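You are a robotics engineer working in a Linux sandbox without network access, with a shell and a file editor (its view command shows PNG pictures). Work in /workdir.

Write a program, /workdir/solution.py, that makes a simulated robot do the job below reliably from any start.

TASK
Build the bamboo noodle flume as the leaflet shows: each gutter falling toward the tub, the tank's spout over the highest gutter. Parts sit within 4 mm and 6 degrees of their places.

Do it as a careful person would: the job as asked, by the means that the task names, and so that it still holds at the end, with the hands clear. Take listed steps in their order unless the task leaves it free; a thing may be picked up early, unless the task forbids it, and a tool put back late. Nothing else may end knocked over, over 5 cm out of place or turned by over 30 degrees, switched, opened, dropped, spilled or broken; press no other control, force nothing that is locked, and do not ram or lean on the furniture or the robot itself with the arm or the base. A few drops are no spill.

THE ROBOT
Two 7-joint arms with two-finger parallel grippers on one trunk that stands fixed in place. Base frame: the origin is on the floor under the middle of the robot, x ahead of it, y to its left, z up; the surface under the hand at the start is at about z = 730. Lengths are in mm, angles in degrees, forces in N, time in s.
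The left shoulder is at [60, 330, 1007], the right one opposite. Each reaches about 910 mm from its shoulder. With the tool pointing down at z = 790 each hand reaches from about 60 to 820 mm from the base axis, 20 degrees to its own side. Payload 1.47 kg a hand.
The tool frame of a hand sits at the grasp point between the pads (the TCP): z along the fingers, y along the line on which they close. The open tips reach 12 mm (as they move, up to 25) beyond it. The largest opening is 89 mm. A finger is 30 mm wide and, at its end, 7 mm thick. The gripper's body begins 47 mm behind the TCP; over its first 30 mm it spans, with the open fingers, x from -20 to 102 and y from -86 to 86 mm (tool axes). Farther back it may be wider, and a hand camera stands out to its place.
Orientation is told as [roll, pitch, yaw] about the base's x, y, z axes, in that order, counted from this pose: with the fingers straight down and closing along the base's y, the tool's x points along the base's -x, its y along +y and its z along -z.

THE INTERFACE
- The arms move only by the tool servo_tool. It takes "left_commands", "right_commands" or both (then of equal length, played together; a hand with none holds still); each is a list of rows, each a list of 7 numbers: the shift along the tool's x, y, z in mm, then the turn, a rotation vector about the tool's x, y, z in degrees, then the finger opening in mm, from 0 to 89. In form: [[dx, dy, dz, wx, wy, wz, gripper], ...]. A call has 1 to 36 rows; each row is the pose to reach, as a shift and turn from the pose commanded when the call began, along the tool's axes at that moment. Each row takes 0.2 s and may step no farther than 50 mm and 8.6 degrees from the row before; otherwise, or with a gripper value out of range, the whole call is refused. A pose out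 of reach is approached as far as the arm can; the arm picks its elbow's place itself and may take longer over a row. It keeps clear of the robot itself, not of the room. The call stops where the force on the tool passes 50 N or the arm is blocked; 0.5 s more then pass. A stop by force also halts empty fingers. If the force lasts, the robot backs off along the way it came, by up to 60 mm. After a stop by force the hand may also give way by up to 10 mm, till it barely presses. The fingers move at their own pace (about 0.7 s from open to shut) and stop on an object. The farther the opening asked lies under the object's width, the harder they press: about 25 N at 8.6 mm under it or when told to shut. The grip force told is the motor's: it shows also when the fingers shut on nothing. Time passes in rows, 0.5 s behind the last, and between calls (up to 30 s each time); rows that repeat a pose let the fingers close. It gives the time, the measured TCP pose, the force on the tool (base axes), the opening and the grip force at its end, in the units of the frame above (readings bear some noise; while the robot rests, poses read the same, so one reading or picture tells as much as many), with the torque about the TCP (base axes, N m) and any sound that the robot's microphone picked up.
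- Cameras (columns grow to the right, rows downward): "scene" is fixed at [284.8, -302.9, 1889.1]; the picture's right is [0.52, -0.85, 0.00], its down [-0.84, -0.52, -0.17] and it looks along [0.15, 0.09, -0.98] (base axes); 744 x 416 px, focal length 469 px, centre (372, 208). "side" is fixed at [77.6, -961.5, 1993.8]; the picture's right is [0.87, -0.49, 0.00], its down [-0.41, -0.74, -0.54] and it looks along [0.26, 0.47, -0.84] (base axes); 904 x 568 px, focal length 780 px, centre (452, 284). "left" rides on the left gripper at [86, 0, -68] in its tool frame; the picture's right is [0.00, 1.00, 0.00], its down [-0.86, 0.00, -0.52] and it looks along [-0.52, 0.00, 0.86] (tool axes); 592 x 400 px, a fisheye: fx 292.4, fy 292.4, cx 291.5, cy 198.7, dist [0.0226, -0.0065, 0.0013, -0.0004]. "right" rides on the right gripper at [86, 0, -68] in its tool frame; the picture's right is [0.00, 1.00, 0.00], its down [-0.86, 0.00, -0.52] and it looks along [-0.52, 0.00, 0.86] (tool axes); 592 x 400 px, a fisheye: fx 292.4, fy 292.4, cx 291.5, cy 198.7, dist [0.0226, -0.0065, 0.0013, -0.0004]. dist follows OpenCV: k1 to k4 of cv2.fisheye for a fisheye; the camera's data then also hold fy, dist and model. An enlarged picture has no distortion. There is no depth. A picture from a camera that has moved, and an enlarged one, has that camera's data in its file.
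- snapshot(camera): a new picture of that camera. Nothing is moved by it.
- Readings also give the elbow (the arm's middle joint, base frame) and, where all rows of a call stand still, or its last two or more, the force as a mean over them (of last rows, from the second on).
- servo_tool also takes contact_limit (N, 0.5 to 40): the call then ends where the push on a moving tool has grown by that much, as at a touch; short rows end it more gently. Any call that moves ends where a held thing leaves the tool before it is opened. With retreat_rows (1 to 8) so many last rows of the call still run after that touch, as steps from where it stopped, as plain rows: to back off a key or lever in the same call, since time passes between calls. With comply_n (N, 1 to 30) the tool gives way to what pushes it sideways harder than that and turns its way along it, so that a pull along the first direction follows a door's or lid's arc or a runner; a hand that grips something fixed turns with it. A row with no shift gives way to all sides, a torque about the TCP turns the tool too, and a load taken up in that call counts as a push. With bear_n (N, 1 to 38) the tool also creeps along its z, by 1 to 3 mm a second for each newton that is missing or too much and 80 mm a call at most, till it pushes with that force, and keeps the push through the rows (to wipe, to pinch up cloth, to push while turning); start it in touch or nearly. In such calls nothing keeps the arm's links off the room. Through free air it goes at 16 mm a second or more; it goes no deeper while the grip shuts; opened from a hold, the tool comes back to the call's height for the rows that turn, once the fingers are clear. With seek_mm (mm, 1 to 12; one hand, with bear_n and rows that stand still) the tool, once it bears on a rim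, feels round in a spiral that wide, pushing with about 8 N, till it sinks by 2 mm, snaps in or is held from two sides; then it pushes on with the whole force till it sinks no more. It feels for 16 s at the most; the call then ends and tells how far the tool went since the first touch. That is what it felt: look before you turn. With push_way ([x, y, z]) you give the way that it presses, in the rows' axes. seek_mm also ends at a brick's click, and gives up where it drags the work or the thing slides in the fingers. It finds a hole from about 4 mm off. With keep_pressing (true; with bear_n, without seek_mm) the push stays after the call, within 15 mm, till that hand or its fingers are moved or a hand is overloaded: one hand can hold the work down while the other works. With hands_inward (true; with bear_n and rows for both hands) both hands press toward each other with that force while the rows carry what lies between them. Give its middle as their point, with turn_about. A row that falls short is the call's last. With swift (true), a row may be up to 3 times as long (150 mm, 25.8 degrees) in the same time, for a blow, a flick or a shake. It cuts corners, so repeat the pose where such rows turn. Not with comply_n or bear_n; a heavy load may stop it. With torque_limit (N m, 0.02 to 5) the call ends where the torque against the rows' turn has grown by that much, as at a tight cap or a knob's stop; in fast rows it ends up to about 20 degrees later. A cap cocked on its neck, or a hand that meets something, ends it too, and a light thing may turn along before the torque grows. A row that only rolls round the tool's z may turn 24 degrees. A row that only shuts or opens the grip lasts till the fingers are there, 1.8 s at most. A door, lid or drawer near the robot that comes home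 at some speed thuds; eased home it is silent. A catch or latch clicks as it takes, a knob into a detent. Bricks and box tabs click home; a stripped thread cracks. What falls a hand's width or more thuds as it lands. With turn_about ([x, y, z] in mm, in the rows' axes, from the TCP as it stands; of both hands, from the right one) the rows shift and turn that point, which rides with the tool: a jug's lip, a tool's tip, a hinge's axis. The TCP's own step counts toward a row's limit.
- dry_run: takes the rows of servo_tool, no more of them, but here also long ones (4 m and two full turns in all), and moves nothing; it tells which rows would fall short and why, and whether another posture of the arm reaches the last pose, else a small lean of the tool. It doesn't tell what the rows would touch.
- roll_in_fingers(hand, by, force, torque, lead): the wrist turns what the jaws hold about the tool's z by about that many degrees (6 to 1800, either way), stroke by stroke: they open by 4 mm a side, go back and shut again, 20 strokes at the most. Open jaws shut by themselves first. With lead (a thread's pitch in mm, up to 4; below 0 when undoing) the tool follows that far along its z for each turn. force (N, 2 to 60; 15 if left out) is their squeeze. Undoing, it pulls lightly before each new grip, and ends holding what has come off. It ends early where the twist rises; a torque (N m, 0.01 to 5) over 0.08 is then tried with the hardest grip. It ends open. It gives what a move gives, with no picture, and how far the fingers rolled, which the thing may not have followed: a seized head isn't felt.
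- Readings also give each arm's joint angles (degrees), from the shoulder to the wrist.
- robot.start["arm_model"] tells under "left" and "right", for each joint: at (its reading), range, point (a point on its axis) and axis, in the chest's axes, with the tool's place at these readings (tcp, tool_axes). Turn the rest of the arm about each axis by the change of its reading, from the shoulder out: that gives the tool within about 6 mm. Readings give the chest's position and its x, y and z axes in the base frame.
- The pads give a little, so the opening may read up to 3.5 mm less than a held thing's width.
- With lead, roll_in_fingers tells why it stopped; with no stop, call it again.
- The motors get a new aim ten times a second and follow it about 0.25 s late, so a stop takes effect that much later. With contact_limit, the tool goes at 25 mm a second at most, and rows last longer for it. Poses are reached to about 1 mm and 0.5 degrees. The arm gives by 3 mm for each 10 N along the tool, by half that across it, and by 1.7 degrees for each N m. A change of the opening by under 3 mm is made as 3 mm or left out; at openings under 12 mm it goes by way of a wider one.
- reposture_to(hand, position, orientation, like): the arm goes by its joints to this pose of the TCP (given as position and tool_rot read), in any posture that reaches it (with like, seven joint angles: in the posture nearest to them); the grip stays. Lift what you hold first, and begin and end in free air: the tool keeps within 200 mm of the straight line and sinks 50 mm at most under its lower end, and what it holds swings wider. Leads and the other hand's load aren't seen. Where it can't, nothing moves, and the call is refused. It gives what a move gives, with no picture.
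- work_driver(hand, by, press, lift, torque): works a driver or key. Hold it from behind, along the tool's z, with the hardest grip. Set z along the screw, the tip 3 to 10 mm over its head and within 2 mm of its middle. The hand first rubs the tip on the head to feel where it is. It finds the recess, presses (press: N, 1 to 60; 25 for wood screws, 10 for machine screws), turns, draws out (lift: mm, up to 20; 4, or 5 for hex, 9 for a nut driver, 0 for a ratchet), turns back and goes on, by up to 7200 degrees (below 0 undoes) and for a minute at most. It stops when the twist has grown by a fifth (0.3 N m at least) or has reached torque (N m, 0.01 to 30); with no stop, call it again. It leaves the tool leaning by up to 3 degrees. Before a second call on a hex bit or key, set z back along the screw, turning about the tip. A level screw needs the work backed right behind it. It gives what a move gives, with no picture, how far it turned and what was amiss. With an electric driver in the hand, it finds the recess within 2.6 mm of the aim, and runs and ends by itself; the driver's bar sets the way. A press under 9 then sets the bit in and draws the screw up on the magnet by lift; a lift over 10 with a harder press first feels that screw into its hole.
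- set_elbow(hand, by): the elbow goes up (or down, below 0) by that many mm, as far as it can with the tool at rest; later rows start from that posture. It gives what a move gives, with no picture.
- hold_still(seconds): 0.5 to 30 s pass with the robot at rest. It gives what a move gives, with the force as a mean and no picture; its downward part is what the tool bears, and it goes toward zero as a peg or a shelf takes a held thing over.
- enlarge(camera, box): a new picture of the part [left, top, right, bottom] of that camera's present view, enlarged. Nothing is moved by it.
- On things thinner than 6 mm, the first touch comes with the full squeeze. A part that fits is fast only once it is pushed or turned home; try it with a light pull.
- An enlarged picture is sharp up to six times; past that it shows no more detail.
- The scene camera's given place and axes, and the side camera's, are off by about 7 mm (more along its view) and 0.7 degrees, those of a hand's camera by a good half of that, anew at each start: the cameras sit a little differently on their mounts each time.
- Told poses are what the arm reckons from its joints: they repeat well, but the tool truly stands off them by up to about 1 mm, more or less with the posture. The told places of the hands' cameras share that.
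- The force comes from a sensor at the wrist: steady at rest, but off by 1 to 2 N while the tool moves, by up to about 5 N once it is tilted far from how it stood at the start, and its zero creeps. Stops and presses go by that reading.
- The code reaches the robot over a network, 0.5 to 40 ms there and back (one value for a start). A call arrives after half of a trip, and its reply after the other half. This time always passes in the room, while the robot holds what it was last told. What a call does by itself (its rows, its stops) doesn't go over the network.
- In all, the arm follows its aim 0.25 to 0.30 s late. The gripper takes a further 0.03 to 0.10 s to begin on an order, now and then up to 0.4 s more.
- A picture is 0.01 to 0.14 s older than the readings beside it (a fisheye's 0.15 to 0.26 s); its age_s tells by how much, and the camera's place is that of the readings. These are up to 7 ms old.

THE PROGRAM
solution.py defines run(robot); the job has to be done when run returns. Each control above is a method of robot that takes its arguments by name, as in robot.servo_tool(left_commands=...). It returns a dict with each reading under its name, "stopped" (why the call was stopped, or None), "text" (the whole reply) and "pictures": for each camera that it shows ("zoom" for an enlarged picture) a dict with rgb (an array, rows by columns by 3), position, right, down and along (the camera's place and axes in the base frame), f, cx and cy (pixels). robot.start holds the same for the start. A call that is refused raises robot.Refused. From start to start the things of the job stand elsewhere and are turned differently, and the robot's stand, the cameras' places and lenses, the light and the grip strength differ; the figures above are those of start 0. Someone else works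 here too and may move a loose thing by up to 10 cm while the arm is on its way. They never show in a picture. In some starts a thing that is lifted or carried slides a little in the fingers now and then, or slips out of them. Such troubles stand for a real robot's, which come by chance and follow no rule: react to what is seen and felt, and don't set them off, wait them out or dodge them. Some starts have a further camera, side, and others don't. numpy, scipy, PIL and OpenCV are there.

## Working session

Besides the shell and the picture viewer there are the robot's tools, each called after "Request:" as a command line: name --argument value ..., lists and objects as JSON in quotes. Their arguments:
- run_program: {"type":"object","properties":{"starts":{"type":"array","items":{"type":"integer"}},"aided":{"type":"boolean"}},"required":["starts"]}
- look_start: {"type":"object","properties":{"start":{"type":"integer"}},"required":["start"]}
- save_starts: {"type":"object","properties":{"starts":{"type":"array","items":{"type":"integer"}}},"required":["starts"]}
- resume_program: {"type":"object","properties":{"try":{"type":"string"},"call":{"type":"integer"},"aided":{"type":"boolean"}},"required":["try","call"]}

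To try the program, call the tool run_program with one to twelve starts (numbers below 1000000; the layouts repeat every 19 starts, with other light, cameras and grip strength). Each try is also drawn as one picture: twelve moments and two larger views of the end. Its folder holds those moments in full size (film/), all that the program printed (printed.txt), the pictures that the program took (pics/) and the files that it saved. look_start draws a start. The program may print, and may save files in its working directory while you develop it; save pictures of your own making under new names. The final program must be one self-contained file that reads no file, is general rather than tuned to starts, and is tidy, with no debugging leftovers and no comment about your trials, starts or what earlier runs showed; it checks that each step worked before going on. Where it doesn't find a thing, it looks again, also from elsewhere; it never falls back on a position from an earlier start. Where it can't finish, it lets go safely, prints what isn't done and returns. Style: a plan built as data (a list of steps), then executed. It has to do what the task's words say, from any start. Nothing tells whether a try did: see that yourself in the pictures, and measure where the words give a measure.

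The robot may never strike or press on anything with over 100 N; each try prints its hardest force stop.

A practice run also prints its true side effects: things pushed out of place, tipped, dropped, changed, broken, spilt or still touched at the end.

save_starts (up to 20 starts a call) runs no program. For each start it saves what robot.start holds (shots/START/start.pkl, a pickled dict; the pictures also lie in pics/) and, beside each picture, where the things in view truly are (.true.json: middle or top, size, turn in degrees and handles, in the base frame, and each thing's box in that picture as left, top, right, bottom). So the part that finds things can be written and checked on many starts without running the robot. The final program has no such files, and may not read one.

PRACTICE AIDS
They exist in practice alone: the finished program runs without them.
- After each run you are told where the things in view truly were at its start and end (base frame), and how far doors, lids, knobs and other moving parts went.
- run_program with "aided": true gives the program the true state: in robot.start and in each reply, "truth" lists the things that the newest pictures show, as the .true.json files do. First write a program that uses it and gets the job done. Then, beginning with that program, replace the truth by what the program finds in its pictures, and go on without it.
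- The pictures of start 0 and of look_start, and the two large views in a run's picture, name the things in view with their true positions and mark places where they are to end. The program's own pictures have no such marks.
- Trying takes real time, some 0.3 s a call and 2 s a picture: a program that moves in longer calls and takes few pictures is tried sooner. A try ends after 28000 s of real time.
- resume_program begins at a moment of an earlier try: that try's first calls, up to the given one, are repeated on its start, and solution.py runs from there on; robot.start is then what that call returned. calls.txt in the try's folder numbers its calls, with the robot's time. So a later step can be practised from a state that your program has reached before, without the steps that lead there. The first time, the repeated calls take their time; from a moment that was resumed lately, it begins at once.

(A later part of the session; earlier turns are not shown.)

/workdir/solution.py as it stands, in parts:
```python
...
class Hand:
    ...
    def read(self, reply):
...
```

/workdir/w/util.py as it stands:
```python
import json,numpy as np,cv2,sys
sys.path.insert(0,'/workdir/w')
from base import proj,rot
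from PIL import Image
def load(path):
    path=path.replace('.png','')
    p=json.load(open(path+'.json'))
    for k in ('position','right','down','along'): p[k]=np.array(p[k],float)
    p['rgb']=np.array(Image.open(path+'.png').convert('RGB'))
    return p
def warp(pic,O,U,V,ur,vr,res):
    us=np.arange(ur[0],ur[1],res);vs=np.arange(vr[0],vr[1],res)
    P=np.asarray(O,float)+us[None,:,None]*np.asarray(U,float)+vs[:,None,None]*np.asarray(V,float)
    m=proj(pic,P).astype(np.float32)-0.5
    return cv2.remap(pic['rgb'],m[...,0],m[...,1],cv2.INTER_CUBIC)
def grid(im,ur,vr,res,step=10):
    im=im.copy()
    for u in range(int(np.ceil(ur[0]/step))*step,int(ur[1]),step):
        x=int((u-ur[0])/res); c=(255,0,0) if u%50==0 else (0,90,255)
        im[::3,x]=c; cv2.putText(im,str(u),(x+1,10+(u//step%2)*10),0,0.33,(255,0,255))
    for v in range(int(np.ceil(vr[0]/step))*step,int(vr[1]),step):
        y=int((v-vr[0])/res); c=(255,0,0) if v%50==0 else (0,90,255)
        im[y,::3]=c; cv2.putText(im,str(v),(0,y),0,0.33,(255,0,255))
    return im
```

```bash
cd /workdir && cat src/4_hand.py
```

```text
# ---------------------------------------------------------------------------------------------
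# The arms
# ---------------------------------------------------------------------------------------------

class Trouble(Exception):
    """Something didn't go as planned; the step is begun again from a fresh look."""


class Slipped(Trouble):
    """The part has left the fingers."""


class Moved(Trouble):
    """A thing isn't where it was last seen."""


FINGERS_DOWN = np.diag([1.0, -1.0, -1.0])
TOLD_ZERO = np.diag([-1.0, 1.0, -1.0])
CAMERA_AT, CAMERA_PITCH = np.array([86.0, 0.0, -68.0]), 31.0


def attitude(heading, lean=0.0, roll=0.0):
    """The camera is on the side of the heading; with a lean the fingers point that way too."""
    return Rotation.from_euler("ZXY", [heading, roll, -lean], degrees=True).as_matrix() @ FINGERS_DOWN


def ramp(excess, scale):
    return (max(excess, 0.0) / scale) ** 2


class Hand:
    UPPER_ARM, FOREARM, WRIST_LENGTH, WRIST_OFFSET, FOREARM_KINK = 297.7, 351.2, 247.0, 76.0, 12.75

    def __init__(self, robot, side):
        self.robot, self.side = robot, side
        self.sign = 1 if side == "left" else -1
        self.shoulder = np.array([60.0, 330.0 * self.sign, 1007.0])
        self.mount = np.zeros(6)
        self.load = None                            # the part in the fingers
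        self.held = None                            # its pose in the tool's frame
        self.grip = None                            # the way that it is held
        self.whole_view = None                      # the last picture that wasn't enlarged
        self.parked = self.at_rest = False
        self.read(robot.start)
        self.opening = float(np.clip(self.gap, 0, 89))

    def read(self, reply):
        told = Rotation.from_euler("xyz", reply[f"{self.side}_tool_rot"], degrees=True)
        self.tool = Pose(reply[f"{self.side}_position"], told.as_matrix() @ TOLD_ZERO)
        self.gap, self.elbow = reply[f"{self.side}_finger_gap"], reply[f"{self.side}_elbow"]
        self.at_rest = False
        self.joints = np.array(reply[f"{self.side}_joint angles"])  # DEV
        if self.load:
            self.load.pose = self.tool * self.held

    def azimuth(self, point):
        return bearing(point - self.shoulder)

    # What the arm can do

    def posture(self, tool):
        """With the elbow up: the wrist, the elbow, the wrist's bend and the hand's twist."""
        x, _, z = tool.R.T
        heel = tool.p - self.WRIST_LENGTH * z
        forearm = unit(heel - self.shoulder)
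        for _ in range(3):
            offset = unit(forearm - forearm @ z * z)
            wrist = heel - self.WRIST_OFFSET * offset
            span = np.linalg.norm(wrist - self.shoulder)
            ahead = (wrist - self.shoulder) / span
            up = unit(EZ - ahead[2] * ahead)
            cosine = (self.FOREARM ** 2 + span ** 2 - self.UPPER_ARM ** 2) / (2 * self.FOREARM * span)
            dip = np.arccos(np.clip(cosine, -1, 1))
            axis = dip + np.radians(self.FOREARM_KINK)
            forearm = np.cos(axis) * ahead - np.sin(axis) * up
        elbow = wrist - self.FOREARM * (np.cos(dip) * ahead - np.sin(dip) * up)
        bend = np.degrees(np.arctan2(-z @ (np.sin(axis) * ahead + np.cos(axis) * up), z @ forearm))
        return wrist, elbow, bend, angle_between(x, offset)

    def spare_reach(self, tool):
        return self.UPPER_ARM + self.FOREARM - np.linalg.norm(self.posture(tool)[0] - self.shoulder)

    def strain(self, tool):
        """0 for an easy pose, more near the arm's limits, infinite beyond them."""
        wrist, _, bend, twist = self.posture(tool)
        span = np.linalg.norm(wrist - self.shoulder)
        spare = self.UPPER_ARM + self.FOREARM - span
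        if spare < 5 or span < 170 or not 10 < bend < 150 or twist > 160:
            return np.inf
        return ramp(45 - spare, 20) + ramp(230 - span, 30) + ramp(30 - bend, 10) + ramp(twist - 90, 40)

    def body_points(self, tool):
        """Points of the gripper's body and of the forearm's underside."""
        wrist, elbow, _, _ = self.posture(tool)
        side = 45 * unit(np.cross(wrist - elbow, EZ))
        under = [spaced(wrist, elbow, 20) + shift for shift in (-62 * EZ, side - 40 * EZ, -side - 40 * EZ)]
        return np.vstack([tool.out(GRIPPER_BODY), *under])

    def crowding(self, tool, gaps, relief):
        """0 if the hand has ample room at and above this pose, infinite if it would touch."""
        fingers = tool.out(np.vstack([p for gap in gaps for p in finger_parts(round(gap))]))
        body, least = self.body_points(tool), np.inf
        for margin, cost in ((2, 9), (4, 5), (8, 2), (12, 0.7), (20, 0)):
            if ((fingers[:, 2] < relief.under(fingers, margin) + 1).any()
                    or (body[:, 2] < relief.under(body, margin + 4) + margin / 2 + 4).any()):
                break
            least = cost
        return least

    def clear_height(self, tool, relief, margin, floor=TABLE):
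        """The lowest height of this pose at which hand and load clear everything by the margin."""
        own = [*finger_parts(round(self.gap)), *finger_parts(round(self.opening))]
        if self.load:
            own.append(self.held.out(self.load.shape.cloud[::23]))
        points = np.vstack([tool.out(np.vstack(own)), self.body_points(tool)])
        ground = np.maximum(relief.under(points, margin), floor)
        return tool.p[2] + (ground + margin - points[:, 2]).max()

    def within_reach(self, tool):
        """The pose, drawn toward the shoulder as far as the arm needs."""
        inward = unit((self.shoulder - tool.p) * [1, 1, 0])
        for _ in range(40):
            if self.spare_reach(tool) > 20:
                break
            tool = tool.shifted(10 * inward)
        return tool

    def between(self, a, b, step, turn_step):
        """Poses from a (left out) to b; the hand turns the way that keeps clear of its stop."""
        ends = []
        for pose in (a, b):
            angles = Rotation.from_matrix(pose.R @ FINGERS_DOWN).as_euler("ZXY", degrees=True)
            azimuth = self.azimuth(pose.p - self.WRIST_LENGTH * pose.R[:, 2])
            ends.append(np.r_[pose.p, azimuth + wrap(angles[0] - azimuth), -angles[2], angles[1]])
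        change = ends[1] - ends[0]
        count = np.ceil(max(np.linalg.norm(change[:3]) / step, np.abs(change[3:]).sum() / turn_step, 1))
        return [Pose(v[:3], attitude(*v[3:])) for v in np.linspace(*ends, int(count) + 1)[1:]]

    def route(self, goal, relief, floor):
        """Waypoints that rise, cross over everything and come down above the goal."""
        start, best = self.tool, None
        if np.linalg.norm((goal.p - start.p)[:2]) < 25:
            floor = TABLE
        for margin, pull in itertools.product((26, 14, 8), (0, 60, 130, 220)):
            corners = [start, goal]
            if pull:
                corners[1:1] = [c.shifted(pull * unit((self.shoulder - c.p) * [1, 1, 0]))
                                if self.spare_reach(c) < 200 else c for c in corners]
            track = [start] + [p for a, b in zip(corners, corners[1:]) for p in self.between(a, b, 22, 7)]
            heights = np.array([self.clear_height(p, relief, margin, floor - margin) for p in track])
            heights[[0, -1]] = np.maximum(heights[[0, -1]], [start.p[2], goal.p[2]])
            padded = np.pad(heights, 1, "edge")
            heights = np.max([padded[:-2], heights, padded[2:]], 0)
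            heights = np.minimum(np.maximum.accumulate(heights), np.maximum.accumulate(heights[::-1])[::-1])
            track = [p.at_height(z) for p, z in zip(track, heights)]
            spare = min(self.spare_reach(p) for p in track)
            if best is None or spare > best[0]:
                best = spare, track
            if spare > 6:
                break
        return best[1]

    def viewpoint(self, point, relief, distance=230.0, aside=0.0):
        """A pose from which the camera looks down on a point; aside turns it round that point."""
        options = []
        for lean, swing in itertools.product((30, 20, 10, 0, -10), (0, -30, 30, -60, 60)):
            heading = self.azimuth(point) + aside + swing
            R = attitude(heading, lean)
            sight = attitude(heading, lean - CAMERA_PITCH + 8)[:, 2]
            wish = Pose(point - distance * sight - R @ CAMERA_AT, R)
            tool = self.within_reach(wish)
            tool = self.within_reach(tool.at_height(max(tool.p[2], self.clear_height(tool, relief, 26))))
            cost = np.linalg.norm(tool.p - wish.p) / 40 + abs(lean - 25) / 15 + abs(swing) / 40
            options.append((cost + self.strain(tool), tool))
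        return min(options, key=lambda option: option[0])

    # What the arm does

    def send(self, poses, **options):
        """Follows poses that lie a row apart; returns why the arm stopped, or None."""
        self.parked = False
        for first in range(0, len(poses), 20):
            rows, undo = [], self.tool.inverse()
            for pose in poses[first:first + 20]:
                move = undo * pose
                rotation = Rotation.from_matrix(move.R).as_rotvec(degrees=True)
                rows.append([*map(float, move.p), *map(float, rotation), self.opening])
            reply = self.robot.servo_tool(**{f"{self.side}_commands": rows}, **options)
            self.read(reply)
            if self.load and self.gap < self.grip.least_gap:
                raise Slipped(f"the {self.load.kind} slipped out of the fingers")
            if reply["stopped"]:
                return reply["stopped"]
            if np.linalg.norm(self.tool.p - pose.p) > 8:
                break
        return None

    def go(self, *waypoints, careful=False):
        """Moves through free air; if careful, slowly and only till it touches something."""
        step = 5 if careful else 30 if self.load else 40
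        poses = [p for a, b in zip((self.tool, *waypoints), waypoints)
                 for p in self.between(a, b, step, step / 4 if careful else 7.5)]
        if self.send(poses, **({"contact_limit": 8} if careful else {})):
            raise Trouble(f"the {self.side} hand met something on its way")
        if np.linalg.norm(self.tool.p - waypoints[-1].p) > 8:
            raise Trouble(f"the {self.side} arm can't reach its goal")

    def raise_elbow(self):
        sag = self.posture(self.tool)[1][2] - self.elbow[2]
        if sag > 40:
            before = self.joints, self.tool  # DEV
            self.read(self.robot.set_elbow(hand=self.side, by=float(sag)))
            note("elbow", self.side, sag, self.posture(self.tool)[1][2] - self.elbow[2], before[0].round(), self.joints.round(), self.tool.p - before[1].p)  # DEV

    def travel(self, goal, relief, floor=TABLE + 120, careful=False):
        """Goes to a pose over everything that is known, and no lower than the floor."""
        track = self.route(goal, relief, floor)
        if track[0].p[2] > self.tool.p[2] + 2:
            self.go(track[0])
        self.raise_elbow()
        self.go(*track[1:])
        self.raise_elbow()
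        if track[-1].p[2] > goal.p[2] + 2:
            self.go(goal, careful=careful)

    def settle(self, goal, point):
        """Goes to a nearby pose and corrects it till a point of the tool's frame is in line."""
        self.go(goal, careful=True)
        for _ in range(3):
            miss = (goal.out(point) - self.tool.out(point)) * [1, 1, 0]
            if np.linalg.norm(miss) < 0.5:
                break
            self.go(self.tool.shifted(miss))

    def lower(self, by, limit, step):
        """Goes straight down till it touches; returns whether it did."""
        poses = self.between(self.tool, self.tool.shifted(-by * EZ), step, 7.5)
        return self.send(poses, contact_limit=limit) is not None

    def rise(self, by):
        """Goes straight up, as far of that as the arm reaches."""
        while by > 15 and self.spare_reach(self.tool.shifted(by * EZ)) < 4:
            by -= 5
        self.go(self.tool.shifted(by * EZ))

    def set_opening(self, opening):
        self.opening = float(opening)
        self.send([self.tool] * 2)

    def look(self, points=None):
        """The camera's whole view, or an enlarged one of what lies around the points."""
        if not self.at_rest:
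            self.read(self.robot.hold_still(seconds=0.5))
            self.at_rest = True
        if points is None:
            picture = self.robot.snapshot(camera=self.side)["pictures"][self.side]
            self.whole_view = View(picture, self.tool, self.gap, self.mount)
            return self.whole_view
        whole = self.whole_view
        pixels = whole.project(whole.tool.out(self.tool.into(points)))
        size = np.array(whole.free.shape[::-1]) - 1
        lo = np.clip(pixels.min(0) - 14, 0, size - 100)
        hi = np.clip(pixels.max(0) + 14, lo + 100, size)
        reply = self.robot.enlarge(camera=self.side, box=[int(v) for v in (*lo, *hi)])
        return View(reply["pictures"]["zoom"], self.tool, self.gap, self.mount)

    def rest_pose(self):
        place = np.array([240.0, 640.0 * self.sign, 1080.0])
        return Pose(place, attitude(self.azimuth(place), 10))

    def unfold(self):
        """From the start pose into a posture with the elbow up and the wrist in mid-range."""
        self.opening = 89.0
        self.rise(max(1080 - self.tool.p[2], 1))
        rest = self.rest_pose()
        told = Rotation.from_matrix(rest.R @ TOLD_ZERO).as_euler("xyz", degrees=True)
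        like = [-self.sign * self.azimuth(rest.p), -10, 0, 110, 0, 70, 0]
        try:
            self.read(self.robot.reposture_to(hand=self.side, position=rest.p.tolist(),
                                              orientation=told.tolist(), like=like))
        except self.robot.Refused:
            self.go(rest)
        self.parked = True

    def park(self, relief):
        if not self.parked:
            self.travel(self.rest_pose(), relief)
            self.parked = True


# ---------------------------------------------------------------------------------------------
# Choosing hand and grasp
# ---------------------------------------------------------------------------------------------

class Grip(namedtuple("Grip", "anchor depth slope width play leans cost")):
    """A way to hold a part. anchor: where the pads meet its upper edge; depth: how far below that
    they reach; slope: of a wall that is pinched; play: room at each side of the open fingers."""

    @property
    def opening(self):
        return self.width + 2 * self.play

    @property
    def least_gap(self):
        return max(self.width - 12, 0.3 * self.width)


LEANS = (-30, -15, 0, 10, 20, 30, 40, 50)
GRIPS = {
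    **{k: [Grip((0, 0, SHAPES[k].height - PEG), 32, 0, 28, 8, LEANS, 0)] for k in POSTS},
    "gutter": [Grip(GUTTER_FRAME.p, 26, 0, 44, 8, (-40, -30, -15, 0, 15, 30, 40), 0)],
    "tank": [Grip((0, 0, 80), 32, 0, 54, 8, LEANS, 0)],
    "cup": [Grip((0, 0, 55), 28, 0, 55, 8, LEANS, 0),
            Grip((0, 23, 55), 18, 6, 7.5, 5, LEANS[:-1], 1.5)],
    "lid": [Grip((0, 0, 27), 12, 0, 17.4, 9, LEANS, 0)],
    "tub": [Grip((0, 51.6, 37.3), 20, 16, 6, 10, LEANS[:-1], 0)],
    "basket": [Grip((0, 45.8, 43), 10, 19.5, 5, 6, LEANS[:-1], 0)],
}
Plan = namedtuple("Plan", "cost hand thing grip grasp goal")     # grasp: the tool in the part's frame


@lru_cache(maxsize=None)
def grasps(kind):
    """(cost, grip, tool pose in the part's frame) for the ways to hold a part, the best first."""
    found = []
    headings = {0: (0,), 180: (0, 180), 360: range(0, 360, 15)}[SHAPES[kind].period]
    for grip in GRIPS[kind]:
        tip = tip_length(grip.width)
        pad = lattice([-15, 0, tip - 38], [15, 0, tip], 1)
        for lean, side in itertools.product(grip.leans, (-1, 1) if grip.slope else (1,)):
            R = attitude(0, lean)
            x, _, z = (pad @ R.T).T
            tool = Pose([-x[z <= z.min() + grip.depth].mean(), 0, -grip.depth - z.min()], R)
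            wall = Pose(np.multiply(grip.anchor, [1, side, 1]), turn(-side * grip.slope * EX))
            cost = grip.cost + (lean / (18 if grip.depth < 14 else 28)) ** 2 + (lean < 0) * 0.3
            found += [(cost, grip, Pose(R=spin(h)) * wall * tool) for h in headings]
    return sorted(found, key=lambda grasp: grasp[0])


def end_cost(hand, grip, tool, relief):
    """The cost of taking or leaving a part with the tool at this pose."""
    cost = hand.strain(tool) if tool.R[2, 2] < -0.5 else np.inf
    if cost < np.inf:
        cost = max(cost, hand.strain(tool.shifted((grip.depth + 25) * EZ)))
    if cost < np.inf:
        cost += hand.crowding(tool, (grip.width, grip.opening), relief)
        cost += min(hand.strain(tool.shifted(130 * EZ)), 4) / 4
    return cost + abs(wrap(bearing(tool.R[:, 0]) - hand.azimuth(tool.p))) / 150


def best_spin(hand, grip, grasp, kind, pose, relief, shunned=()):
    """The cost and the spin of a part at a pose that suits a grasp best, if the part is round.

    Grasps cost more for each of the shunned (hand, tool attitude) pairs that they resemble.
    """
    options = []
    for angle in (0,) if SHAPES[kind].period else range(0, 360, 12):
        turned = Pose(R=spin(angle))
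        tool = pose * turned * grasp
        dislike = sum(1 + 3 * np.allclose(tool.R, R, atol=0.25) for h, R in shunned if h is hand)
        options.append((end_cost(hand, grip, tool, relief) + dislike, turned))
    return min(options, key=lambda option: option[0])


def plan_move(hands, thing, goal, relief, shunned=()):
    """The cheapest way for one hand to bring a thing to a goal, or None."""
    best = Plan(np.inf, *[None] * 5)
    for (cost, grip, grasp), hand in itertools.product(grasps(thing.kind), hands):
        if cost >= best.cost:
            break
        leaving, at_goal = best_spin(hand, grip, grasp, thing.kind, goal, relief)
        if cost + leaving < best.cost:
            taking, at_start = best_spin(hand, grip, grasp, thing.kind, thing.pose, relief, shunned)
            if cost + leaving + taking < best.cost:
                best = Plan(cost + leaving + taking, hand, thing, grip, at_start * grasp,
                            goal * at_goal * at_start.inverse())
    return best if best.hand else None
```

```bash
cd /workdir && cat src/5_job.py
```

```text
# ---------------------------------------------------------------------------------------------
# The job
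# ---------------------------------------------------------------------------------------------

# seat: the part's origin in the board's frame; entry: how far above the seat it meets what takes
# it; drop: how far above the seat it is let go; needs: the steps that it rests on.
Step = namedtuple("Step", "name kind seat entry drop needs")


def post_step(number, kind):
    seat = (POST_XS[number - 1], FLUME_Y, HOLE_FLOOR)
    return Step(f"post {number}", kind, seat, BOARD_TOP - HOLE_FLOOR, 0, ())


def shoulder_of(post):
    return HOLE_FLOOR + SHAPES[post].height - PEG


def gutter_step(name, number, post):
    seat = (np.mean(POST_XS[number - 1:number + 1]), FLUME_Y, shoulder_of(post))
    return Step(name, "gutter", seat, PEG, 0, (f"post {number}", f"post {number + 1}"))


TANK_SEAT = (POST_XS[6], FLUME_Y, shoulder_of("tank post"))
STEPS = [
    Step("tub", "tub", (TUB_X, FLUME_Y, RECESS_FLOOR), BOARD_TOP - RECESS_FLOOR, 0, ()),
    Step("basket", "basket", (TUB_X, FLUME_Y, RECESS_FLOOR + 7.3), 30, 6, ("tub",)),
    post_step(7, "tank post"),
    post_step(6, "long post"),
    post_step(5, "long post"),
    post_step(4, "medium post"),
    post_step(3, "medium post"),
    post_step(2, "short post"),
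    post_step(1, "short post"),
    gutter_step("lowest gutter", 1, "short post"),
    gutter_step("middle gutter", 3, "medium post"),
    gutter_step("highest gutter", 5, "long post"),
    Step("tank", "tank", TANK_SEAT, PEG, 0, ("post 7",)),
    Step("lid", "lid", np.add(TANK_SEAT, [0, 0, 73]), 7, 0, ("tank",)),
    Step("first cup", "cup", (CUP_XS[1], CUP_Y, RECESS_FLOOR), BOARD_TOP - RECESS_FLOOR, 0, ()),
    Step("second cup", "cup", (CUP_XS[0], CUP_Y, RECESS_FLOOR), BOARD_TOP - RECESS_FLOOR, 0, ()),
]

SURVEY = {"right": [(370, -700), (630, -700), (630, -450), (630, -200), (370, -200), (370, -450)],
          "left": [(370, 300), (370, 50), (630, 50), (630, 300)]}
SURVEY_HEIGHT, TALLEST_PART = 1050.0, 170.0
NUDGES = [(0, 0), (0, 0), *(1.6 * rays(4, -45)[[0, 2, 1, 3], :2]), (0, 0)]


def misfit(thing, goal):
    """How far (mm) and by what angle a thing is off a pose; a round thing's spin doesn't count."""
    axes = (2, 0) if thing.shape.period else (2,)
    return (np.linalg.norm(thing.middle - goal.out(thing.shape.height / 2 * EZ)),
            max(angle_between(thing.pose.R[:, k], goal.R[:, k]) for k in axes))


class Job:
    def __init__(self, robot):
        self.world = World()
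        self.hands = [Hand(robot, "left"), Hand(robot, "right")]
        self.done = {}                              # step name: the part in its place

    def use(self, hand):
        """Gets the other hand out of this one's way."""
        for other in self.hands:
            if other is not hand:
                other.park(self.world.relief())
        return hand

    # Looking

    def sweep(self, shift=(0, 0)):
        views = []
        for hand in self.hands:
            self.use(hand).opening = 89.0
            for spot in np.add(SURVEY[hand.side], shift):
                goal = hand.within_reach(Pose([*spot, SURVEY_HEIGHT], attitude(0, 30)))
                hand.travel(goal, self.world.relief(), SURVEY_HEIGHT - 30)
                views.append(hand.look())
        return views

    def calibration_views(self, hand):
        """Near views of the board with the hand turned to either side and leaning."""
        board, views = self.world.board.pose, []
        centre = board.out([np.clip(board.into(hand.shoulder)[0], -220, 220), 0, 0])
        for back, left, heading, lean in ((20, -60, -80, 0), (20, 0, 0, 0), (20, 60, 80, 0), (50, 0, 0, 30)):
            goal = hand.within_reach(Pose(centre + [-back, left, 225], attitude(heading, lean)))
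            goal = goal.at_height(max(goal.p[2], hand.clear_height(goal, self.world.relief(), 30)))
            self.use(hand).travel(hand.within_reach(goal), self.world.relief(), TABLE + TALLEST_PART + 25)
            views.append(hand.look())
        return views

    def survey(self):
        world, mounts, views = self.world, [hand.mount for hand in self.hands], []
        for hand in self.hands:
            hand.unfold()
        for shift in ((0, 0), (90, 120), (-40, -120)):
            views += self.sweep(shift)
            world.discover(views, kinds=("board", "leaflet"))
            if not world.missing().keys() & {"board", "leaflet"}:
                break
        if world.board is None:
            raise Trouble("the board is nowhere to be seen")
        near = [view for hand in self.hands[::-1] for view in self.calibration_views(hand)]
        calibrate(world.board, views + near, mounts, Relief([]))
        world.discover(views + near[3::4])
        calibrate(world.board, views + near, mounts, world.relief(world.board))
        note("mounts", *mounts, world.board)  # DEV
        if world.missing().keys() - set(FITTINGS):
            world.discover(views + near + self.sweep((90, 120)))

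    def move_over(self, point, hand=None, distance=230.0, aside=0.0):
        """Aims a camera at a point from above: the given hand's, or that which gets there best."""
        relief = self.world.relief()
        options = [(h.viewpoint(point, relief, distance, aside), h) for h in ([hand] if hand else self.hands)]
        (_, tool), hand = min(options, key=lambda option: option[0][0] + 0.5 * option[1].parked)
        self.use(hand).travel(tool, relief)
        if hand.opening < 89:
            hand.set_opening(89)
        return hand

    def search_near(self, point, kind):
        """Looks for a part that isn't where it was: from above, from the sides, then all over."""
        point, views = np.array([*point[:2], TABLE + 40]), []
        wanted = self.world.missing()[kind]
        for shift, aside in (((0, 0), 0), ((0, 90), -40), ((0, -90), 40), ((-80, 0), 0), ((80, 0), 0)):
            views.append(self.move_over(point + [*shift, 0], distance=300, aside=aside).look())
            self.world.forget_absent(views[-1])
            if len(views) > 1:
                self.world.discover(views, point[:2] - 220, point[:2] + 220, tuple(GRIPS))
                if self.world.missing()[kind] < wanted:
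                    return
        self.world.discover(views + self.sweep())

    def check_surroundings(self, view):
        """Finds again the parts that someone has moved; the plan is then made anew."""
        absent = self.world.forget_absent(view)
        for thing in absent:
            if self.world.missing()[thing.kind]:
                self.search_near(thing.pose.p, thing.kind)
        if absent:
            raise Moved(f"the {absent[0].kind} wasn't where it had been")

    def find_again(self, thing):
        self.world.things.remove(thing)
        self.search_near(thing.pose.p, thing.kind)

    def confirm(self, thing, hand):
        """Refines a loose part's pose from an enlarged view; returns how far that moved it."""
        starts = [thing.pose]
        if thing.kind == "gutter":
            starts.append(thing.pose * Pose(R=spin(180)))
        quality, seen = best_fit(thing.kind, starts, [hand.look(thing.hull)], self.world.relief(thing),
                                 np.vstack([sliding(thing.shape, 5), motions([2 * EZ])]), 7)
        note("confirm", seen, quality, seen.pose.p - thing.pose.p)  # DEV
        if quality < 0.6:
            self.find_again(thing)
            raise Moved(f"the {thing.kind} wasn't where it had been")
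        shift = misfit(seen, thing.pose)[0]
        thing.pose = seen.pose
        return shift

    def locate_board(self, hand):
        """Takes the board's pose from a near view, which cancels the arm's own errors there."""
        world, view = self.world, hand.look()
        if hand.load:
            view = view.without(hand.load.hull)
        known, relief = world.board.pose, world.relief(world.board, hand.load)
        about = np.array([*hand.tool.p[:2], TABLE + BOARD_TOP])
        ways = motions([4 * EX, 4 * EY, 2 * EZ], [0.6 * EZ])
        for shifts in ([0 * EZ], lattice([-16, -16, 0], [16, 16, 0], 8)):
            quality, seen = best_fit("board", map(known.shifted, shifts), [view], relief, ways, 8, about)
            note("board", quality, seen.pose.out(known.into(about)) - about)  # DEV
            if quality > 0.75:
                world.set_board(seen.pose.at_height(TABLE))
                return True
        return False

    def locate_load(self, hand):
        """Measures how the part sits in the fingers, where it may have slid or turned."""
        thing, (x, y, z) = hand.load, hand.tool.R.T
        views = [hand.look(np.vstack([thing.hull, thing.hull - 15 * EZ]))]
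        about, nothing = hand.tool.out(10 * EZ), Relief([])
        swing = min(6.0, np.degrees(5 / max(thing.shape.height, thing.shape.radius)))
        rolls = thing.kind == "gutter" or hand.grip.slope != 0
        turns = [swing * y, (5 if rolls else 0.7) * x] + [2 * z] * bool(thing.shape.period or rolls)
        ways = motions([3 * x, 1.5 * y, 3 * z], turns)
        quality, seen = best_fit(thing.kind, [thing.pose], views, nothing, ways, 6, about)
        for pitches in ((0,), (-2 * swing, 2 * swing, -4 * swing, 4 * swing)):
            if quality > 0.9:
                break
            starts = [thing.pose.turned(turn(pitch * y + roll * x), about).shifted(-slide * EZ)
                      for pitch in pitches for slide in range(-5, 31, 5)
                      for roll in ((0, -10, 10, -20, 20) if rolls else (0,))]
            other = best_fit(thing.kind, starts, views, nothing, ways, 6, about)
            if other[0] > quality + 0.08:
                quality, seen = other
        note("load", thing.kind, quality, "foot", (seen.pose.p - thing.pose.p) @ spin(bearing(x)), "rot", Rotation.from_matrix(hand.tool.R.T @ seen.pose.R @ thing.pose.R.T @ hand.tool.R).as_rotvec(degrees=True), hand.gap)  # DEV
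        if quality > 0.6:
            hand.held, thing.pose = hand.tool.inverse() * seen.pose, seen.pose

    def is_in_place(self, thing, step, hand=None):
        """Looks whether a part sits on its seat; if not, its pose becomes what the pictures show."""
        world, seen, quality = self.world, thing, 0.0
        for aside in (None, 0, 60, -60)[hand is None:]:
            if aside is not None:
                hand = self.move_over(thing.pose.out(thing.shape.height * EZ), hand, 180, aside)
            self.locate_board(hand)
            goal, views = world.board.pose * Pose(step.seat), [hand.look(thing.hull)]
            swing = min(4.0, np.degrees(4 / max(thing.shape.height, thing.shape.radius)))
            turns = [swing * EX, swing * EY] + [2 * swing * EZ] * bool(thing.shape.period)
            starts = [goal.shifted(z * EZ) for z in (0, step.entry / 2, step.entry)]
            quality, seen = best_fit(thing.kind, starts, views, world.relief(thing),
                                     motions(3.5 * np.eye(3), turns))
            shift, angle = misfit(seen, goal)
            note("verify", step.name, quality, goal.into(seen.middle) - thing.shape.height / 2 * EZ, Rotation.from_matrix(goal.R.T @ seen.pose.R).as_rotvec(degrees=True))  # DEV
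            if quality > 0.6 and shift < 3.2 and angle < 4.5:
                return True
        thing.seat, thing.pose = None, seen.pose
        if quality < 0.6:
            self.find_again(thing)
        return False

    # Handling

    def choose(self, things, goal, shunned):
        """The best plan for one of the things; if no hand reaches both ends, one to a relay spot."""
        world = self.world
        plans = [plan_move(self.hands, t, goal, world.relief(t), shunned) for t in things]
        if any(plans):
            return min(filter(None, plans), key=lambda plan: plan.cost), True
        for thing in things:
            relief, options = world.relief(thing), []
            for rest in itertools.islice(world.resting_places(thing), 60):
                onward = plan_move(self.hands, Thing(thing.kind, rest), goal, relief)
                first = onward and plan_move(self.hands, thing, rest, relief, shunned)
                if first:
                    options.append((first.cost + onward.cost, first))
                if len(options) >= 10:
                    break
            if options:
                return min(options, key=lambda option: option[0])[1], False
        raise Trouble(f"no hand can bring the {things[0].kind} to its place")

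    def take(self, plan):
        """Grips the part and lifts it a little."""
        hand, thing, grip = self.use(plan.hand), plan.thing, plan.grip
        hover = grip.depth + 25
        hand.opening = grip.opening
        hand.travel((thing.pose * plan.grasp).shifted(hover * EZ), self.world.relief(), careful=True)
        self.check_surroundings(hand.look())
        if self.confirm(thing, hand) > 5:
            raise Moved(f"the {thing.kind} wasn't where it had been")
        tool = thing.pose * plan.grasp
        hand.settle(tool.shifted((hover - 10) * EZ), np.zeros(3))
        if hand.lower(hand.tool.p[2] - tool.p[2], 5, 5) and hand.tool.p[2] > tool.p[2] + 3:
            hand.rise(hover)
            raise Trouble(f"the fingers met something above the {thing.kind}")
        hand.set_opening(0)
        note("gap", hand.gap, hand.tool.p - tool.p)  # DEV
        if not max(grip.least_gap, grip.width - 6) <= hand.gap <= grip.width + 5:
            hand.set_opening(grip.opening)
            hand.rise(hover)
            raise Trouble(f"the fingers didn't close on the {thing.kind}")
        held = hand.tool.inverse() * thing.pose
        centred = (plan.grasp.inverse().p[1] - held.p[1]) * EY
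        hand.load, hand.held, hand.grip = thing, held.shifted(centred), grip
        if hand.send(hand.between(hand.tool, hand.tool.shifted(22 * EZ), 5, 7.5), contact_limit=12):
            raise Trouble(f"the {thing.kind} is stuck")
        expected = thing.middle
        self.locate_load(hand)
        if (expected - thing.middle)[2] > 0.55 * grip.depth:
            raise Trouble(f"the {thing.kind} has slid to the fingertips")

    def goal_for_load(self, hand, goal):
        """The goal, spun to suit the way that the part now sits in the hand; None if none does."""
        cost, turned = best_spin(hand, hand.grip, hand.held.inverse(), hand.load.kind, goal,
                                 self.world.relief(hand.load))
        return goal * turned if cost < np.inf else None

    def set_down(self, hand, goal, entry=0.0, drop=0.0, on_board=False):
        """Brings the load over its goal, lines it up by eye and lowers it till it rests there."""
        world, thing = self.world, hand.load
        seat = world.board.pose.inverse() * goal

        def height():
            return thing.pose.p[2] - goal.p[2] - drop

        hand.travel(goal.shifted((entry + 32) * EZ) * hand.held.inverse(), world.relief(thing), careful=True)
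        self.locate_load(hand)
        for nudge in NUDGES:
            for _ in range(3):
                if on_board:
                    self.locate_board(hand)
                    goal = world.board.pose * seat
                shift, angle = misfit(thing, goal.at_height(thing.pose.p[2]))
                hand.settle(goal.shifted([*nudge, entry + 7]) * hand.held.inverse(), hand.held.p)
                if shift < 4 and angle < 3:
                    break
                self.locate_load(hand)
            hand.lower(height() + (0 if drop else 5), 5, 2)
            note("lowered", thing.kind, height(), (thing.pose.p - goal.p)[:2], nudge)  # DEV
            if 2 < height() < entry - 1 and not drop:
                hand.lower(height() + 4, 10, 1.5)
                note("pressed", thing.kind, height(), (thing.pose.p - goal.p)[:2], nudge)  # DEV
            self.locate_load(hand)
            if height() < 2.8:
                self.let_go(hand)
                return
            hand.rise(max(entry + 12 - drop - height(), 8))
            self.locate_load(hand)
        raise Trouble(f"the {thing.kind} doesn't go into its place")

    def let_go(self, hand):
        hand.load = None
        hand.set_opening(hand.grip.opening)
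        hand.send(hand.between(hand.tool, hand.tool.shifted((hand.grip.depth + 16) * EZ), 8, 7.5))

    def put_aside(self, hand, origin):
        """Leaves the load where it came from, or else at a free spot, or else right below."""
        thing = hand.load
        places = itertools.chain([origin], itertools.islice(self.world.resting_places(thing), 60))
        goals = filter(None, (self.goal_for_load(hand, place) for place in places))
        for goal in itertools.islice(goals, 3):
            try:
                self.set_down(hand, goal, BOARD_TOP - HOLE_FLOOR if goal.p[2] > TABLE + 4 else 0)
                return
            except Slipped:
                raise
            except Trouble as trouble:
                print(f"Putting the {thing.kind} aside: {trouble}")
        hand.lower(thing.hull[:, 2].min() - TABLE + 5, 5, 4)
        self.let_go(hand)

    def move(self, plan, step=None):
        """Carries out a plan that ends on a step's seat, or on the table; the hand ends empty."""
        hand, thing, origin = plan.hand, plan.thing, plan.thing.pose
        try:
            try:
                self.take(plan)
                goal = self.goal_for_load(hand, plan.goal)
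                if goal is None:
                    raise Trouble(f"the {thing.kind} sits badly in the fingers")
                if step:
                    self.set_down(hand, goal.shifted(-step.drop * EZ), step.entry, step.drop, True)
                else:
                    self.set_down(hand, goal)
            except Trouble as trouble:
                if hand.load and not isinstance(trouble, Slipped):
                    note("ASIDE", trouble)  # DEV
                    self.put_aside(hand, origin)
                raise
        except Slipped:
            note("SLIP", thing, hand.tool)  # DEV
            hand.load = None
            hand.rise(40)
            self.find_again(thing)
            raise

    def attempt(self, step, shunned):
        """One move of a part toward its place; returns whether the step is then done."""
        world = self.world
        if not world.loose(step.kind):
            world.discover(self.sweep())
        if not world.loose(step.kind):
            raise Trouble(f"no {step.kind} is to be seen")
        goal = (world.board.pose * Pose(step.seat)).shifted(step.drop * EZ)
        strays = [t for t in world.loose(step.kind) if world.is_over_board(t)]
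        plan, _ = self.choose(strays or world.loose(step.kind), goal, shunned)
        thing = plan.thing
        self.check_surroundings(self.move_over(thing.middle, plan.hand).look())
        self.confirm(thing, plan.hand)
        plan, direct = self.choose([thing], goal, shunned)
        tool = thing.pose * plan.grasp
        note("plan", step.name, plan.hand.side, plan.cost, direct, tool, plan.goal * plan.grasp)  # DEV
        try:
            self.move(plan, step if direct else None)
        except Trouble as trouble:
            if not isinstance(trouble, (Moved, Slipped)):
                shunned.append((plan.hand, tool.R))
            raise
        if not direct or not self.is_in_place(thing, step, plan.hand):
            return False
        thing.seat = Pose(step.seat)
        thing.pose = world.board.pose * thing.seat
        self.done[step.name] = thing
        return True

    def carry_out(self, step):
        shunned = []
        for _ in range(8):
            try:
                if self.attempt(step, shunned):
                    return
            except Trouble as trouble:
                print(f"{step.name}: {trouble}")
                note("TROUBLE", step.name, trouble)  # DEV

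    def inspect(self):
        """Looks once more at the parts that lie on top; those out of place count as not done."""
        covered = {name for step in STEPS if step.name in self.done for name in step.needs}
        for step in STEPS:
            if step.name in self.done.keys() - covered and not self.is_in_place(self.done[step.name], step):
                del self.done[step.name]

    def build(self):
        self.survey()
        for _ in range(2):
            for step in STEPS:
                if step.name not in self.done and all(name in self.done for name in step.needs):
                    self.carry_out(step)
            self.inspect()
            if len(self.done) == len(STEPS):
                return

    def clear_hands(self):
        for hand in self.hands:
            hand.park(self.world.relief())


def run(robot):
    job = Job(robot)
    try:
        job.build()
    except (Trouble, robot.Refused) as trouble:
        print(f"Stopped: {trouble}")
    job.clear_hands()
    left = [step.name for step in STEPS if step.name not in job.done]
    print("Not done: " + ", ".join(left) if left else "The flume is built.")
```

```bash
cd /workdir && cat w/t6.py w/dev.py w/devtail.py w/lg.sh w/build.py; ls runs
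```

```text
from t2 import *
import pickle
class R: pass
QUIET[0]=True
for run in sys.argv[1:]:
    n=run; run=glob.glob('runs/00[79]_start'+run)[0]
    V,M=runviews(run); T=truths(run); t0=time.time()
    r=R(); r.start=pickle.load(open(f'shots/{n}/start.pkl','rb')); job=Job(r); w=job.world
    S=[v for v in V if v.told.p[2]>1100]
    w.discover(S,kinds=('board','leaflet')); calibrate(w.board,V,M,Relief([])); w.discover(S+[V[6],V[14]])
    bad=[t for t in T if not any(o.kind==t.kind and misfit(o,t.pose)[0]<5 and misfit(o,t.pose)[1]<8 for o in w.things)]
    print(run,'missing',dict(w.missing()),'bad',[fmt(b) for b in bad],[fmt(t) for t in w.things if t.kind=='rack'],round(time.time()-t0,1))
    for s in STEPS:
        goal=(w.board.pose*Pose(s.seat)).shifted(s.drop*EZ)
        for k in range(2):
            try: p,direct=job.choose(w.loose(s.kind),goal,[])
            except Trouble as e: print('  !!',s.name,e); break
            if p.cost>3 or not direct: print('  ',s.name,p.hand.side,'%.1f'%p.cost,direct,fmt(p.thing.pose*p.grasp),fmt(p.goal*p.grasp))
            p.thing.pose=p.goal.shifted(-s.drop*EZ)
            if direct: p.thing.seat=Pose(s.seat); break
    print('  ',round(time.time()-t0,1))
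import sys,glob,json,time,re
sys.path.insert(0,'/workdir/w')
import numpy as np, cv2
from PIL import Image
from util import load
np.set_printoptions(precision=2,suppress=True,linewidth=200)
for f in sorted(glob.glob('/workdir/src/[1-9]_*.py')): exec(compile(open(f).read(),f,'exec'))
CAMT=Pose([86,0,-68],np.array([[0,1,0],[-0.8563,0,-0.5165],[-0.5165,0,0.8563]]).T)
def mkview(f,mount,gap=89):
    p=load(f); cam=Pose(p['position'],np.transpose([p[k] for k in ('right','down','along')]))
    v=View(p,cam*CAMT.inverse(),gap,mount); v.file=f; return v
def runviews(run):
    fs=[f for f in sorted(glob.glob(f'{run}/pics/*.png')) if '/000' not in f and 'zoom' not in f]
    M=[np.zeros(6),np.zeros(6)]
    return [mkview(f,M[int('left' in f)]) for f in fs],M
PAL=np.array([[200,200,200],[220,120,40],[255,255,0],[0,200,0],[110,110,0],[20,20,20],[255,0,0],[255,0,255],[0,255,255],[0,0,255]])
def classimg(v):
    im=(v.colours@PAL+(1-v.colours.sum(1,keepdims=True))*255).reshape(400,592,3); im[~v.free]*=0.5; return im.astype(np.uint8)
def overlay(v,things,s=2,relief=None):
    im=cv2.resize(v.picture['rgb'],None,fx=s,fy=s,interpolation=cv2.INTER_CUBIC)
    for t in things:
        tr=Trace(v,t,Relief([o for o in things if o is not t]) if relief is None else relief,3)
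        P=tr.points if len(t.shape.edges) else t.pose.out(np.vstack([m[2] for m in t.shape.marks]))
        for u in (v.project(P)+.5)*s-.5:
            cv2.circle(im,(int(u[0]*16),int(u[1]*16)),10,(255,0,255),-1,cv2.LINE_AA,4)
    return im
def crop(v,things,t,s=4,size=400,relief=None):
    im=overlay(v,things,s,relief); u=((v.project(t.middle)+.5)*s).astype(int)
    im=np.pad(im,((size,size),(size,size),(0,0))); u=np.clip(u,0,[592*s,400*s])+size
    return im[u[1]-size//2:u[1]+size//2,u[0]-size//2:u[0]+size//2]
def sheet(ims,cols,out='/workdir/w/m1.png'):
    ims=list(ims)+[np.zeros_like(ims[0])]*(-len(ims)%cols)
    Image.fromarray(np.vstack([np.hstack(ims[i:i+cols]) for i in range(0,len(ims),cols)])).save(out)
_t=open('/workdir/w/devtail.py').read(); exec(_t[_t.index('def _fmt'):_t.index('def note')])
QUIET=[False]; _N=[0]
def note(*a):
    if not QUIET[0]: print(f"{_N[0]:4d}",*map(_fmt,a))
fmt=_fmt; NCALL=_N

import pickle,os
class Run:
    """Recorded calls of a try, with the pictures."""
    def __init__(s,name):
        s.dir=f'/workdir/runs/{name}'; s.R=[]; f=open(s.dir+'/rec.pkl','rb')
        while True:
            try: s.R.append(pickle.load(f))
            except Exception: break
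        fs=sorted([x for x in glob.glob(s.dir+'/pics/*.png') if not os.path.basename(x).startswith('000')],key=lambda x:int(os.path.basename(x).split('_')[0]))
        sn=[i for i,r in enumerate(s.R) if r[0] in('snapshot','enlarge')]
        if len(fs)!=len(sn): print('pics',len(fs),'snaps',len(sn))
        s.files=dict(zip(sn,fs)) if len(fs)<=len(sn) else dict(zip(sn,fs[-len(sn):]))
        s.log=open(s.dir+'/log.txt').read().split('\n')
        m=[l for l in s.log if ' mounts ' in l]
        s.mounts={'left':np.zeros(6),'right':np.zeros(6)}
        if m:
            a=re.findall(r'\[([^\]]*)\]',m[0]); s.mounts={'left':np.array(a[0].split(),float),'right':np.array(a[1].split(),float)}
    def reading(s,n,side):
        while f'{side}_position' not in s.R[n][2]: n-=1
        r=s.R[n][2]
        return Pose(r[f'{side}_position'],Rotation.from_euler('xyz',r[f'{side}_tool_rot'],degrees=True).as_matrix()@TOLD_ZERO),r[f'{side}_finger_gap']
    def rgb(s,n): return np.array(Image.open(s.files[n]).convert('RGB'))
    def picture(s,n):
        p=dict(next(iter(s.R[n][2]['pictures'].values()))); p['rgb']=s.rgb(n); return p
    def view(s,n):
        side=s.R[n][1]['camera']; tool,gap=s.reading(n,side)
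        return View(s.picture(n),tool,gap,s.mounts[side])
def label(im,text):
    im=np.ascontiguousarray(im); cv2.putText(im,str(text),(4,16),0,0.55,(255,255,0),1,cv2.LINE_AA); return im
def draw(v,things,s=1,relief=None,col=(255,0,255)):
    im=v.picture['rgb'].copy() if s==1 else cv2.resize(v.picture['rgb'],None,fx=s,fy=s,interpolation=cv2.INTER_CUBIC)
    for t in things:
        tr=Trace(v,t,relief or Relief([]),3)
        for u in (v.project(tr.points)+.5)*s-.5: cv2.circle(im,(int(u[0]*16),int(u[1]*16)),22,col,-1,cv2.LINE_AA,4)
    return im
def held_at(r,n):
    """Nominal held pose from the HELD note before call n."""
    l=[l for l in r.log if ' HELD ' in l and int(l.split()[0])<=n][-1]; a=re.findall(r'\[([^\]]*)\]',l)
    return Pose(np.array(a[0].split(),float),turn(np.array(a[1].split(),float)))


import pickle as _pk, time as _tm, traceback as _tb
_LOG = open("log.txt", "w")
_N = [0]
def _fmt(x):
    if isinstance(x, Thing): return f"<{x.kind} {_fmt(x.pose.p)} y{bearing(x.pose.R[:,0]):.1f} t{angle_between(x.pose.R[:,2],EZ):.0f}>"
    if isinstance(x, Pose):
        a = Rotation.from_matrix(x.R @ FINGERS_DOWN).as_euler("ZXY", degrees=True)
        return f"({x.p[0]:.0f},{x.p[1]:.0f},{x.p[2]:.0f} h{a[0]:.0f} l{-a[2]:.0f} r{a[1]:.0f})"
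    if isinstance(x, np.ndarray): return "[" + " ".join(f"{v:.1f}" for v in x) + "]"
    if isinstance(x, (float, np.floating)): return f"{x:.2f}"
    return str(x)
def note(*a): print(f"{_N[0]:4d}", *map(_fmt, a), file=_LOG, flush=True)
class _Rec:
    def __init__(s, r):
        s.r = r; s.start = r.start; s.Refused = r.Refused; s.f = open("rec.pkl", "wb"); s.save("start", {}, r.start)
    def save(s, name, kw, reply):
        slim = dict(reply)
        if slim.get("pictures"): slim["pictures"] = {k: {a: b for a, b in p.items() if a != "rgb"} for k, p in slim["pictures"].items()}
        _pk.dump((name, kw, slim), s.f); s.f.flush()
    def __getattr__(s, name):
        def call(**kw):
            _N[0] += 1
            try: reply = getattr(s.r, name)(**kw)
            except s.Refused as e:
                note("REFUSED", name, e); s.save(name, kw, {"refused": str(e)}); raise
            s.save(name, kw, reply)
            extra = [l for l in reply["text"].split("\n") if not l.startswith(("left_", "right_", "chest", "clock", "left joints", "right joints"))]
            if name != "snapshot" and extra and (name != "hold_still" or len(extra) > 1): note("  robot:", " | ".join(extra)[:230])
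            return reply
        return call
_run = run
def run(robot):
    t = _tm.time(); c = _tm.process_time()
    try: _run(_Rec(robot))
    except Exception:
        note(_tb.format_exc()); print(_tb.format_exc()[-400:])
    note("real", _tm.time() - t, "cpu", _tm.process_time() - c)
#!/bin/bash
# usage: lg.sh run from to
awk -v a=${2:-0} -v b=${3:-99999} '$1>=a && $1<=b' /workdir/runs/$1/log.txt | cut -c1-${4:-170}
import glob,sys
src=''.join(open(f).read() for f in sorted(glob.glob('/workdir/src/[1-9]_*.py')))
if 'final' in sys.argv: src=''.join(l for l in src.splitlines(True) if not l.rstrip().endswith('# DEV'))
else: src+=open('/workdir/w/devtail.py').read()
open('/workdir/solution.py','w').write(src); compile(src,'solution.py','exec'); print(len(src.splitlines()),'lines')
002_start0
003_start0
004_start0
005_start0
006_start0
007_start0
007_start2
008_start0
009_start10
009_start11
009_start12
009_start15
009_start17
009_start18
009_start3
009_start9
010_start0
010_start2
010_start3
010_start9
011_start0
011_start2
```

```bash
cd /workdir && python3 w/build.py && (python3 -m pyflakes solution.py 2>&1 | head -20); time OMP_NUM_THREADS=1 python3 w/t6.py 0 2 2>&1 | tail -80
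```

```text
1669 lines
python3.13: No module named pyflakes
runs/007_start0 missing {} bad [] ['<rack [411.2 -236.3 730.0] y89.8 t0>'] 10.2
   15.1
runs/007_start2 missing {} bad [] ['<rack [500.7 -199.6 730.0] y90.0 t0>'] 11.9
   highest gutter right 11.2 True (436,-199,768 h91 l15 r0) (661,-41,892 h90 l15 r0)
   16.9
real	0m33.692s
user	0m32.968s
sys	0m0.515s
```

```bash
cd /workdir && cat > w/names.py <<'E'
import ast,sys,builtins,re,collections
src=open('/workdir/solution.py').read(); tree=ast.parse(src)
defined=set(dir(builtins)); used=collections.Counter(); attrs=collections.Counter(); defs=[]
for n in ast.walk(tree):
    if isinstance(n,(ast.FunctionDef,ast.ClassDef)): defined.add(n.name); defs.append(n.name)
    elif isinstance(n,ast.Name):
        if isinstance(n.ctx,ast.Store): defined.add(n.id)
        else: used[n.id]+=1
    elif isinstance(n,ast.arg): defined.add(n.arg)
    elif isinstance(n,ast.alias): defined.add((n.asname or n.name).split('.')[0]); defs.append((n.asname or n.name))
    elif isinstance(n,ast.ExceptHandler) and n.name: defined.add(n.name)
    elif isinstance(n,ast.Attribute) and isinstance(n.ctx,ast.Load): attrs[n.attr]+=1
print('undefined',[u for u in used if u not in defined])
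top=[t.id for n in tree.body if isinstance(n,ast.Assign) for x in n.targets for t in ast.walk(x) if isinstance(t,ast.Name)]
print('unused',[d for d in defs+top if not used[d] and not attrs[d] and not d.startswith('__')])
print('long',[(i+1,len(l)) for i,l in enumerate(src.splitlines()) if len(l)>110 and 'DEV' not in l][:20])
E
python3 w/names.py; (OMP_NUM_THREADS=1 python3 w/t6.py 3 9 10 11 > /tmp/a.txt 2>&1 & OMP_NUM_THREADS=1 python3 w/t6.py 12 15 17 18 > /tmp/b.txt 2>&1; wait; cat /tmp/a.txt /tmp/b.txt)
```

```text
undefined []
unused []
long [(760, 112), (1637, 135), (1647, 116), (1650, 136), (1659, 148), (1660, 131)]
runs/009_start3 missing {} bad ['<gutter [295.0 -510.0 730.0] y-93.0 t0>'] ['<rack [407.1 -296.3 730.0] y89.0 t0>'] 11.4
   post 1 right 3.2 True (658,-197,775 h12 l-0 r0) (561,-475,782 h-90 l-0 r0)
   16.7
runs/009_start9 missing {} bad [] ['<rack [400.9 -201.1 730.0] y89.9 t0>'] 10.2
   15.5
runs/009_start10 missing {} bad [] ['<rack [391.4 -283.6 730.0] y89.1 t0>'] 11.0
   post 1 right 3.5 True (668,-487,778 h-96 l-15 r-0) (554,-472,785 h-77 l-15 r0)
   middle gutter right 3.1 True (348,-31,764 h-13 l-0 r0) (552,-290,856 h-89 l-0 r0)
   16.3
runs/009_start11 missing {'tank post': 1} bad ['<tank post [410.0 35.0 737.0] y-91.0 t0>'] ['<rack [408.8 -132.6 730.0] y89.4 t0>'] 10.8
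Traceback (most recent call last):
  File "/workdir/w/t6.py", line 16, in <module>
    try: p,direct=job.choose(w.loose(s.kind),goal,[])
                  ~~~~~~~~~~^^^^^^^^^^^^^^^^^^^^^^^^^
  File "/workdir/src/5_job.py", line 245, in choose
    raise Trouble(f"no hand can bring the {things[0].kind} to its place")
                                           ~~~~~~^^^
IndexError: list index out of range
runs/009_start12 missing {} bad [] ['<rack [539.0 -73.9 730.0] y88.8 t0>'] 11.0
   post 1 left 4.9 True (419,-263,777 h-0 l10 r0) (666,41,784 h-80 l10 r0)
   highest gutter right 6.1 True (471,-101,764 h90 l-0 r0) (658,-280,888 h-92 l-0 r0)
   tank left 0.5 False (768,403,801 h8 l10 r0) (447,-119,801 h-90 l10 r0)
   lid left 0.9 False (760,294,771 h-0 l10 r0) (506,182,771 h-96 l10 r-0)
   first cup right 9.1 True (552,268,795 h24 l20 r6) (751,-216,808 h88 l20 r6)
   second cup right 6.1 True (529,-377,791 h-48 l0 r6) (733,-95,804 h4 l-0 r6)
   21.4
runs/009_start15 missing {} bad [] ['<rack [507.5 -292.1 730.0] y87.7 t0>'] 11.7
   post 1 right 3.4 True (634,124,777 h36 l10 r0) (660,-457,784 h-90 l10 r0)
   highest gutter right 3.4 True (435,-319,764 h89 l-0 r0) (660,-139,888 h90 l-0 r0)
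   tank left 8.3 True (724,110,804 h-101 l40 r0) (658,-26,960 h45 l40 r0)
   16.4
runs/009_start17 missing {'long post': 1} bad ['<long post [400.0 -362.0 737.0] y-90.0 t0>', '<cup [340.0 139.0 730.0] y102.0 t0>'] ['<rack [398.2 -248.5 730.0] y90.0 t0>'] 11.6
Traceback (most recent call last):
  File "/workdir/w/t6.py", line 16, in <module>
    try: p,direct=job.choose(w.loose(s.kind),goal,[])
                  ~~~~~~~~~~^^^^^^^^^^^^^^^^^^^^^^^^^
  File "/workdir/src/5_job.py", line 245, in choose
    raise Trouble(f"no hand can bring the {things[0].kind} to its place")
                                           ~~~~~~^^^
IndexError: list index out of range
```

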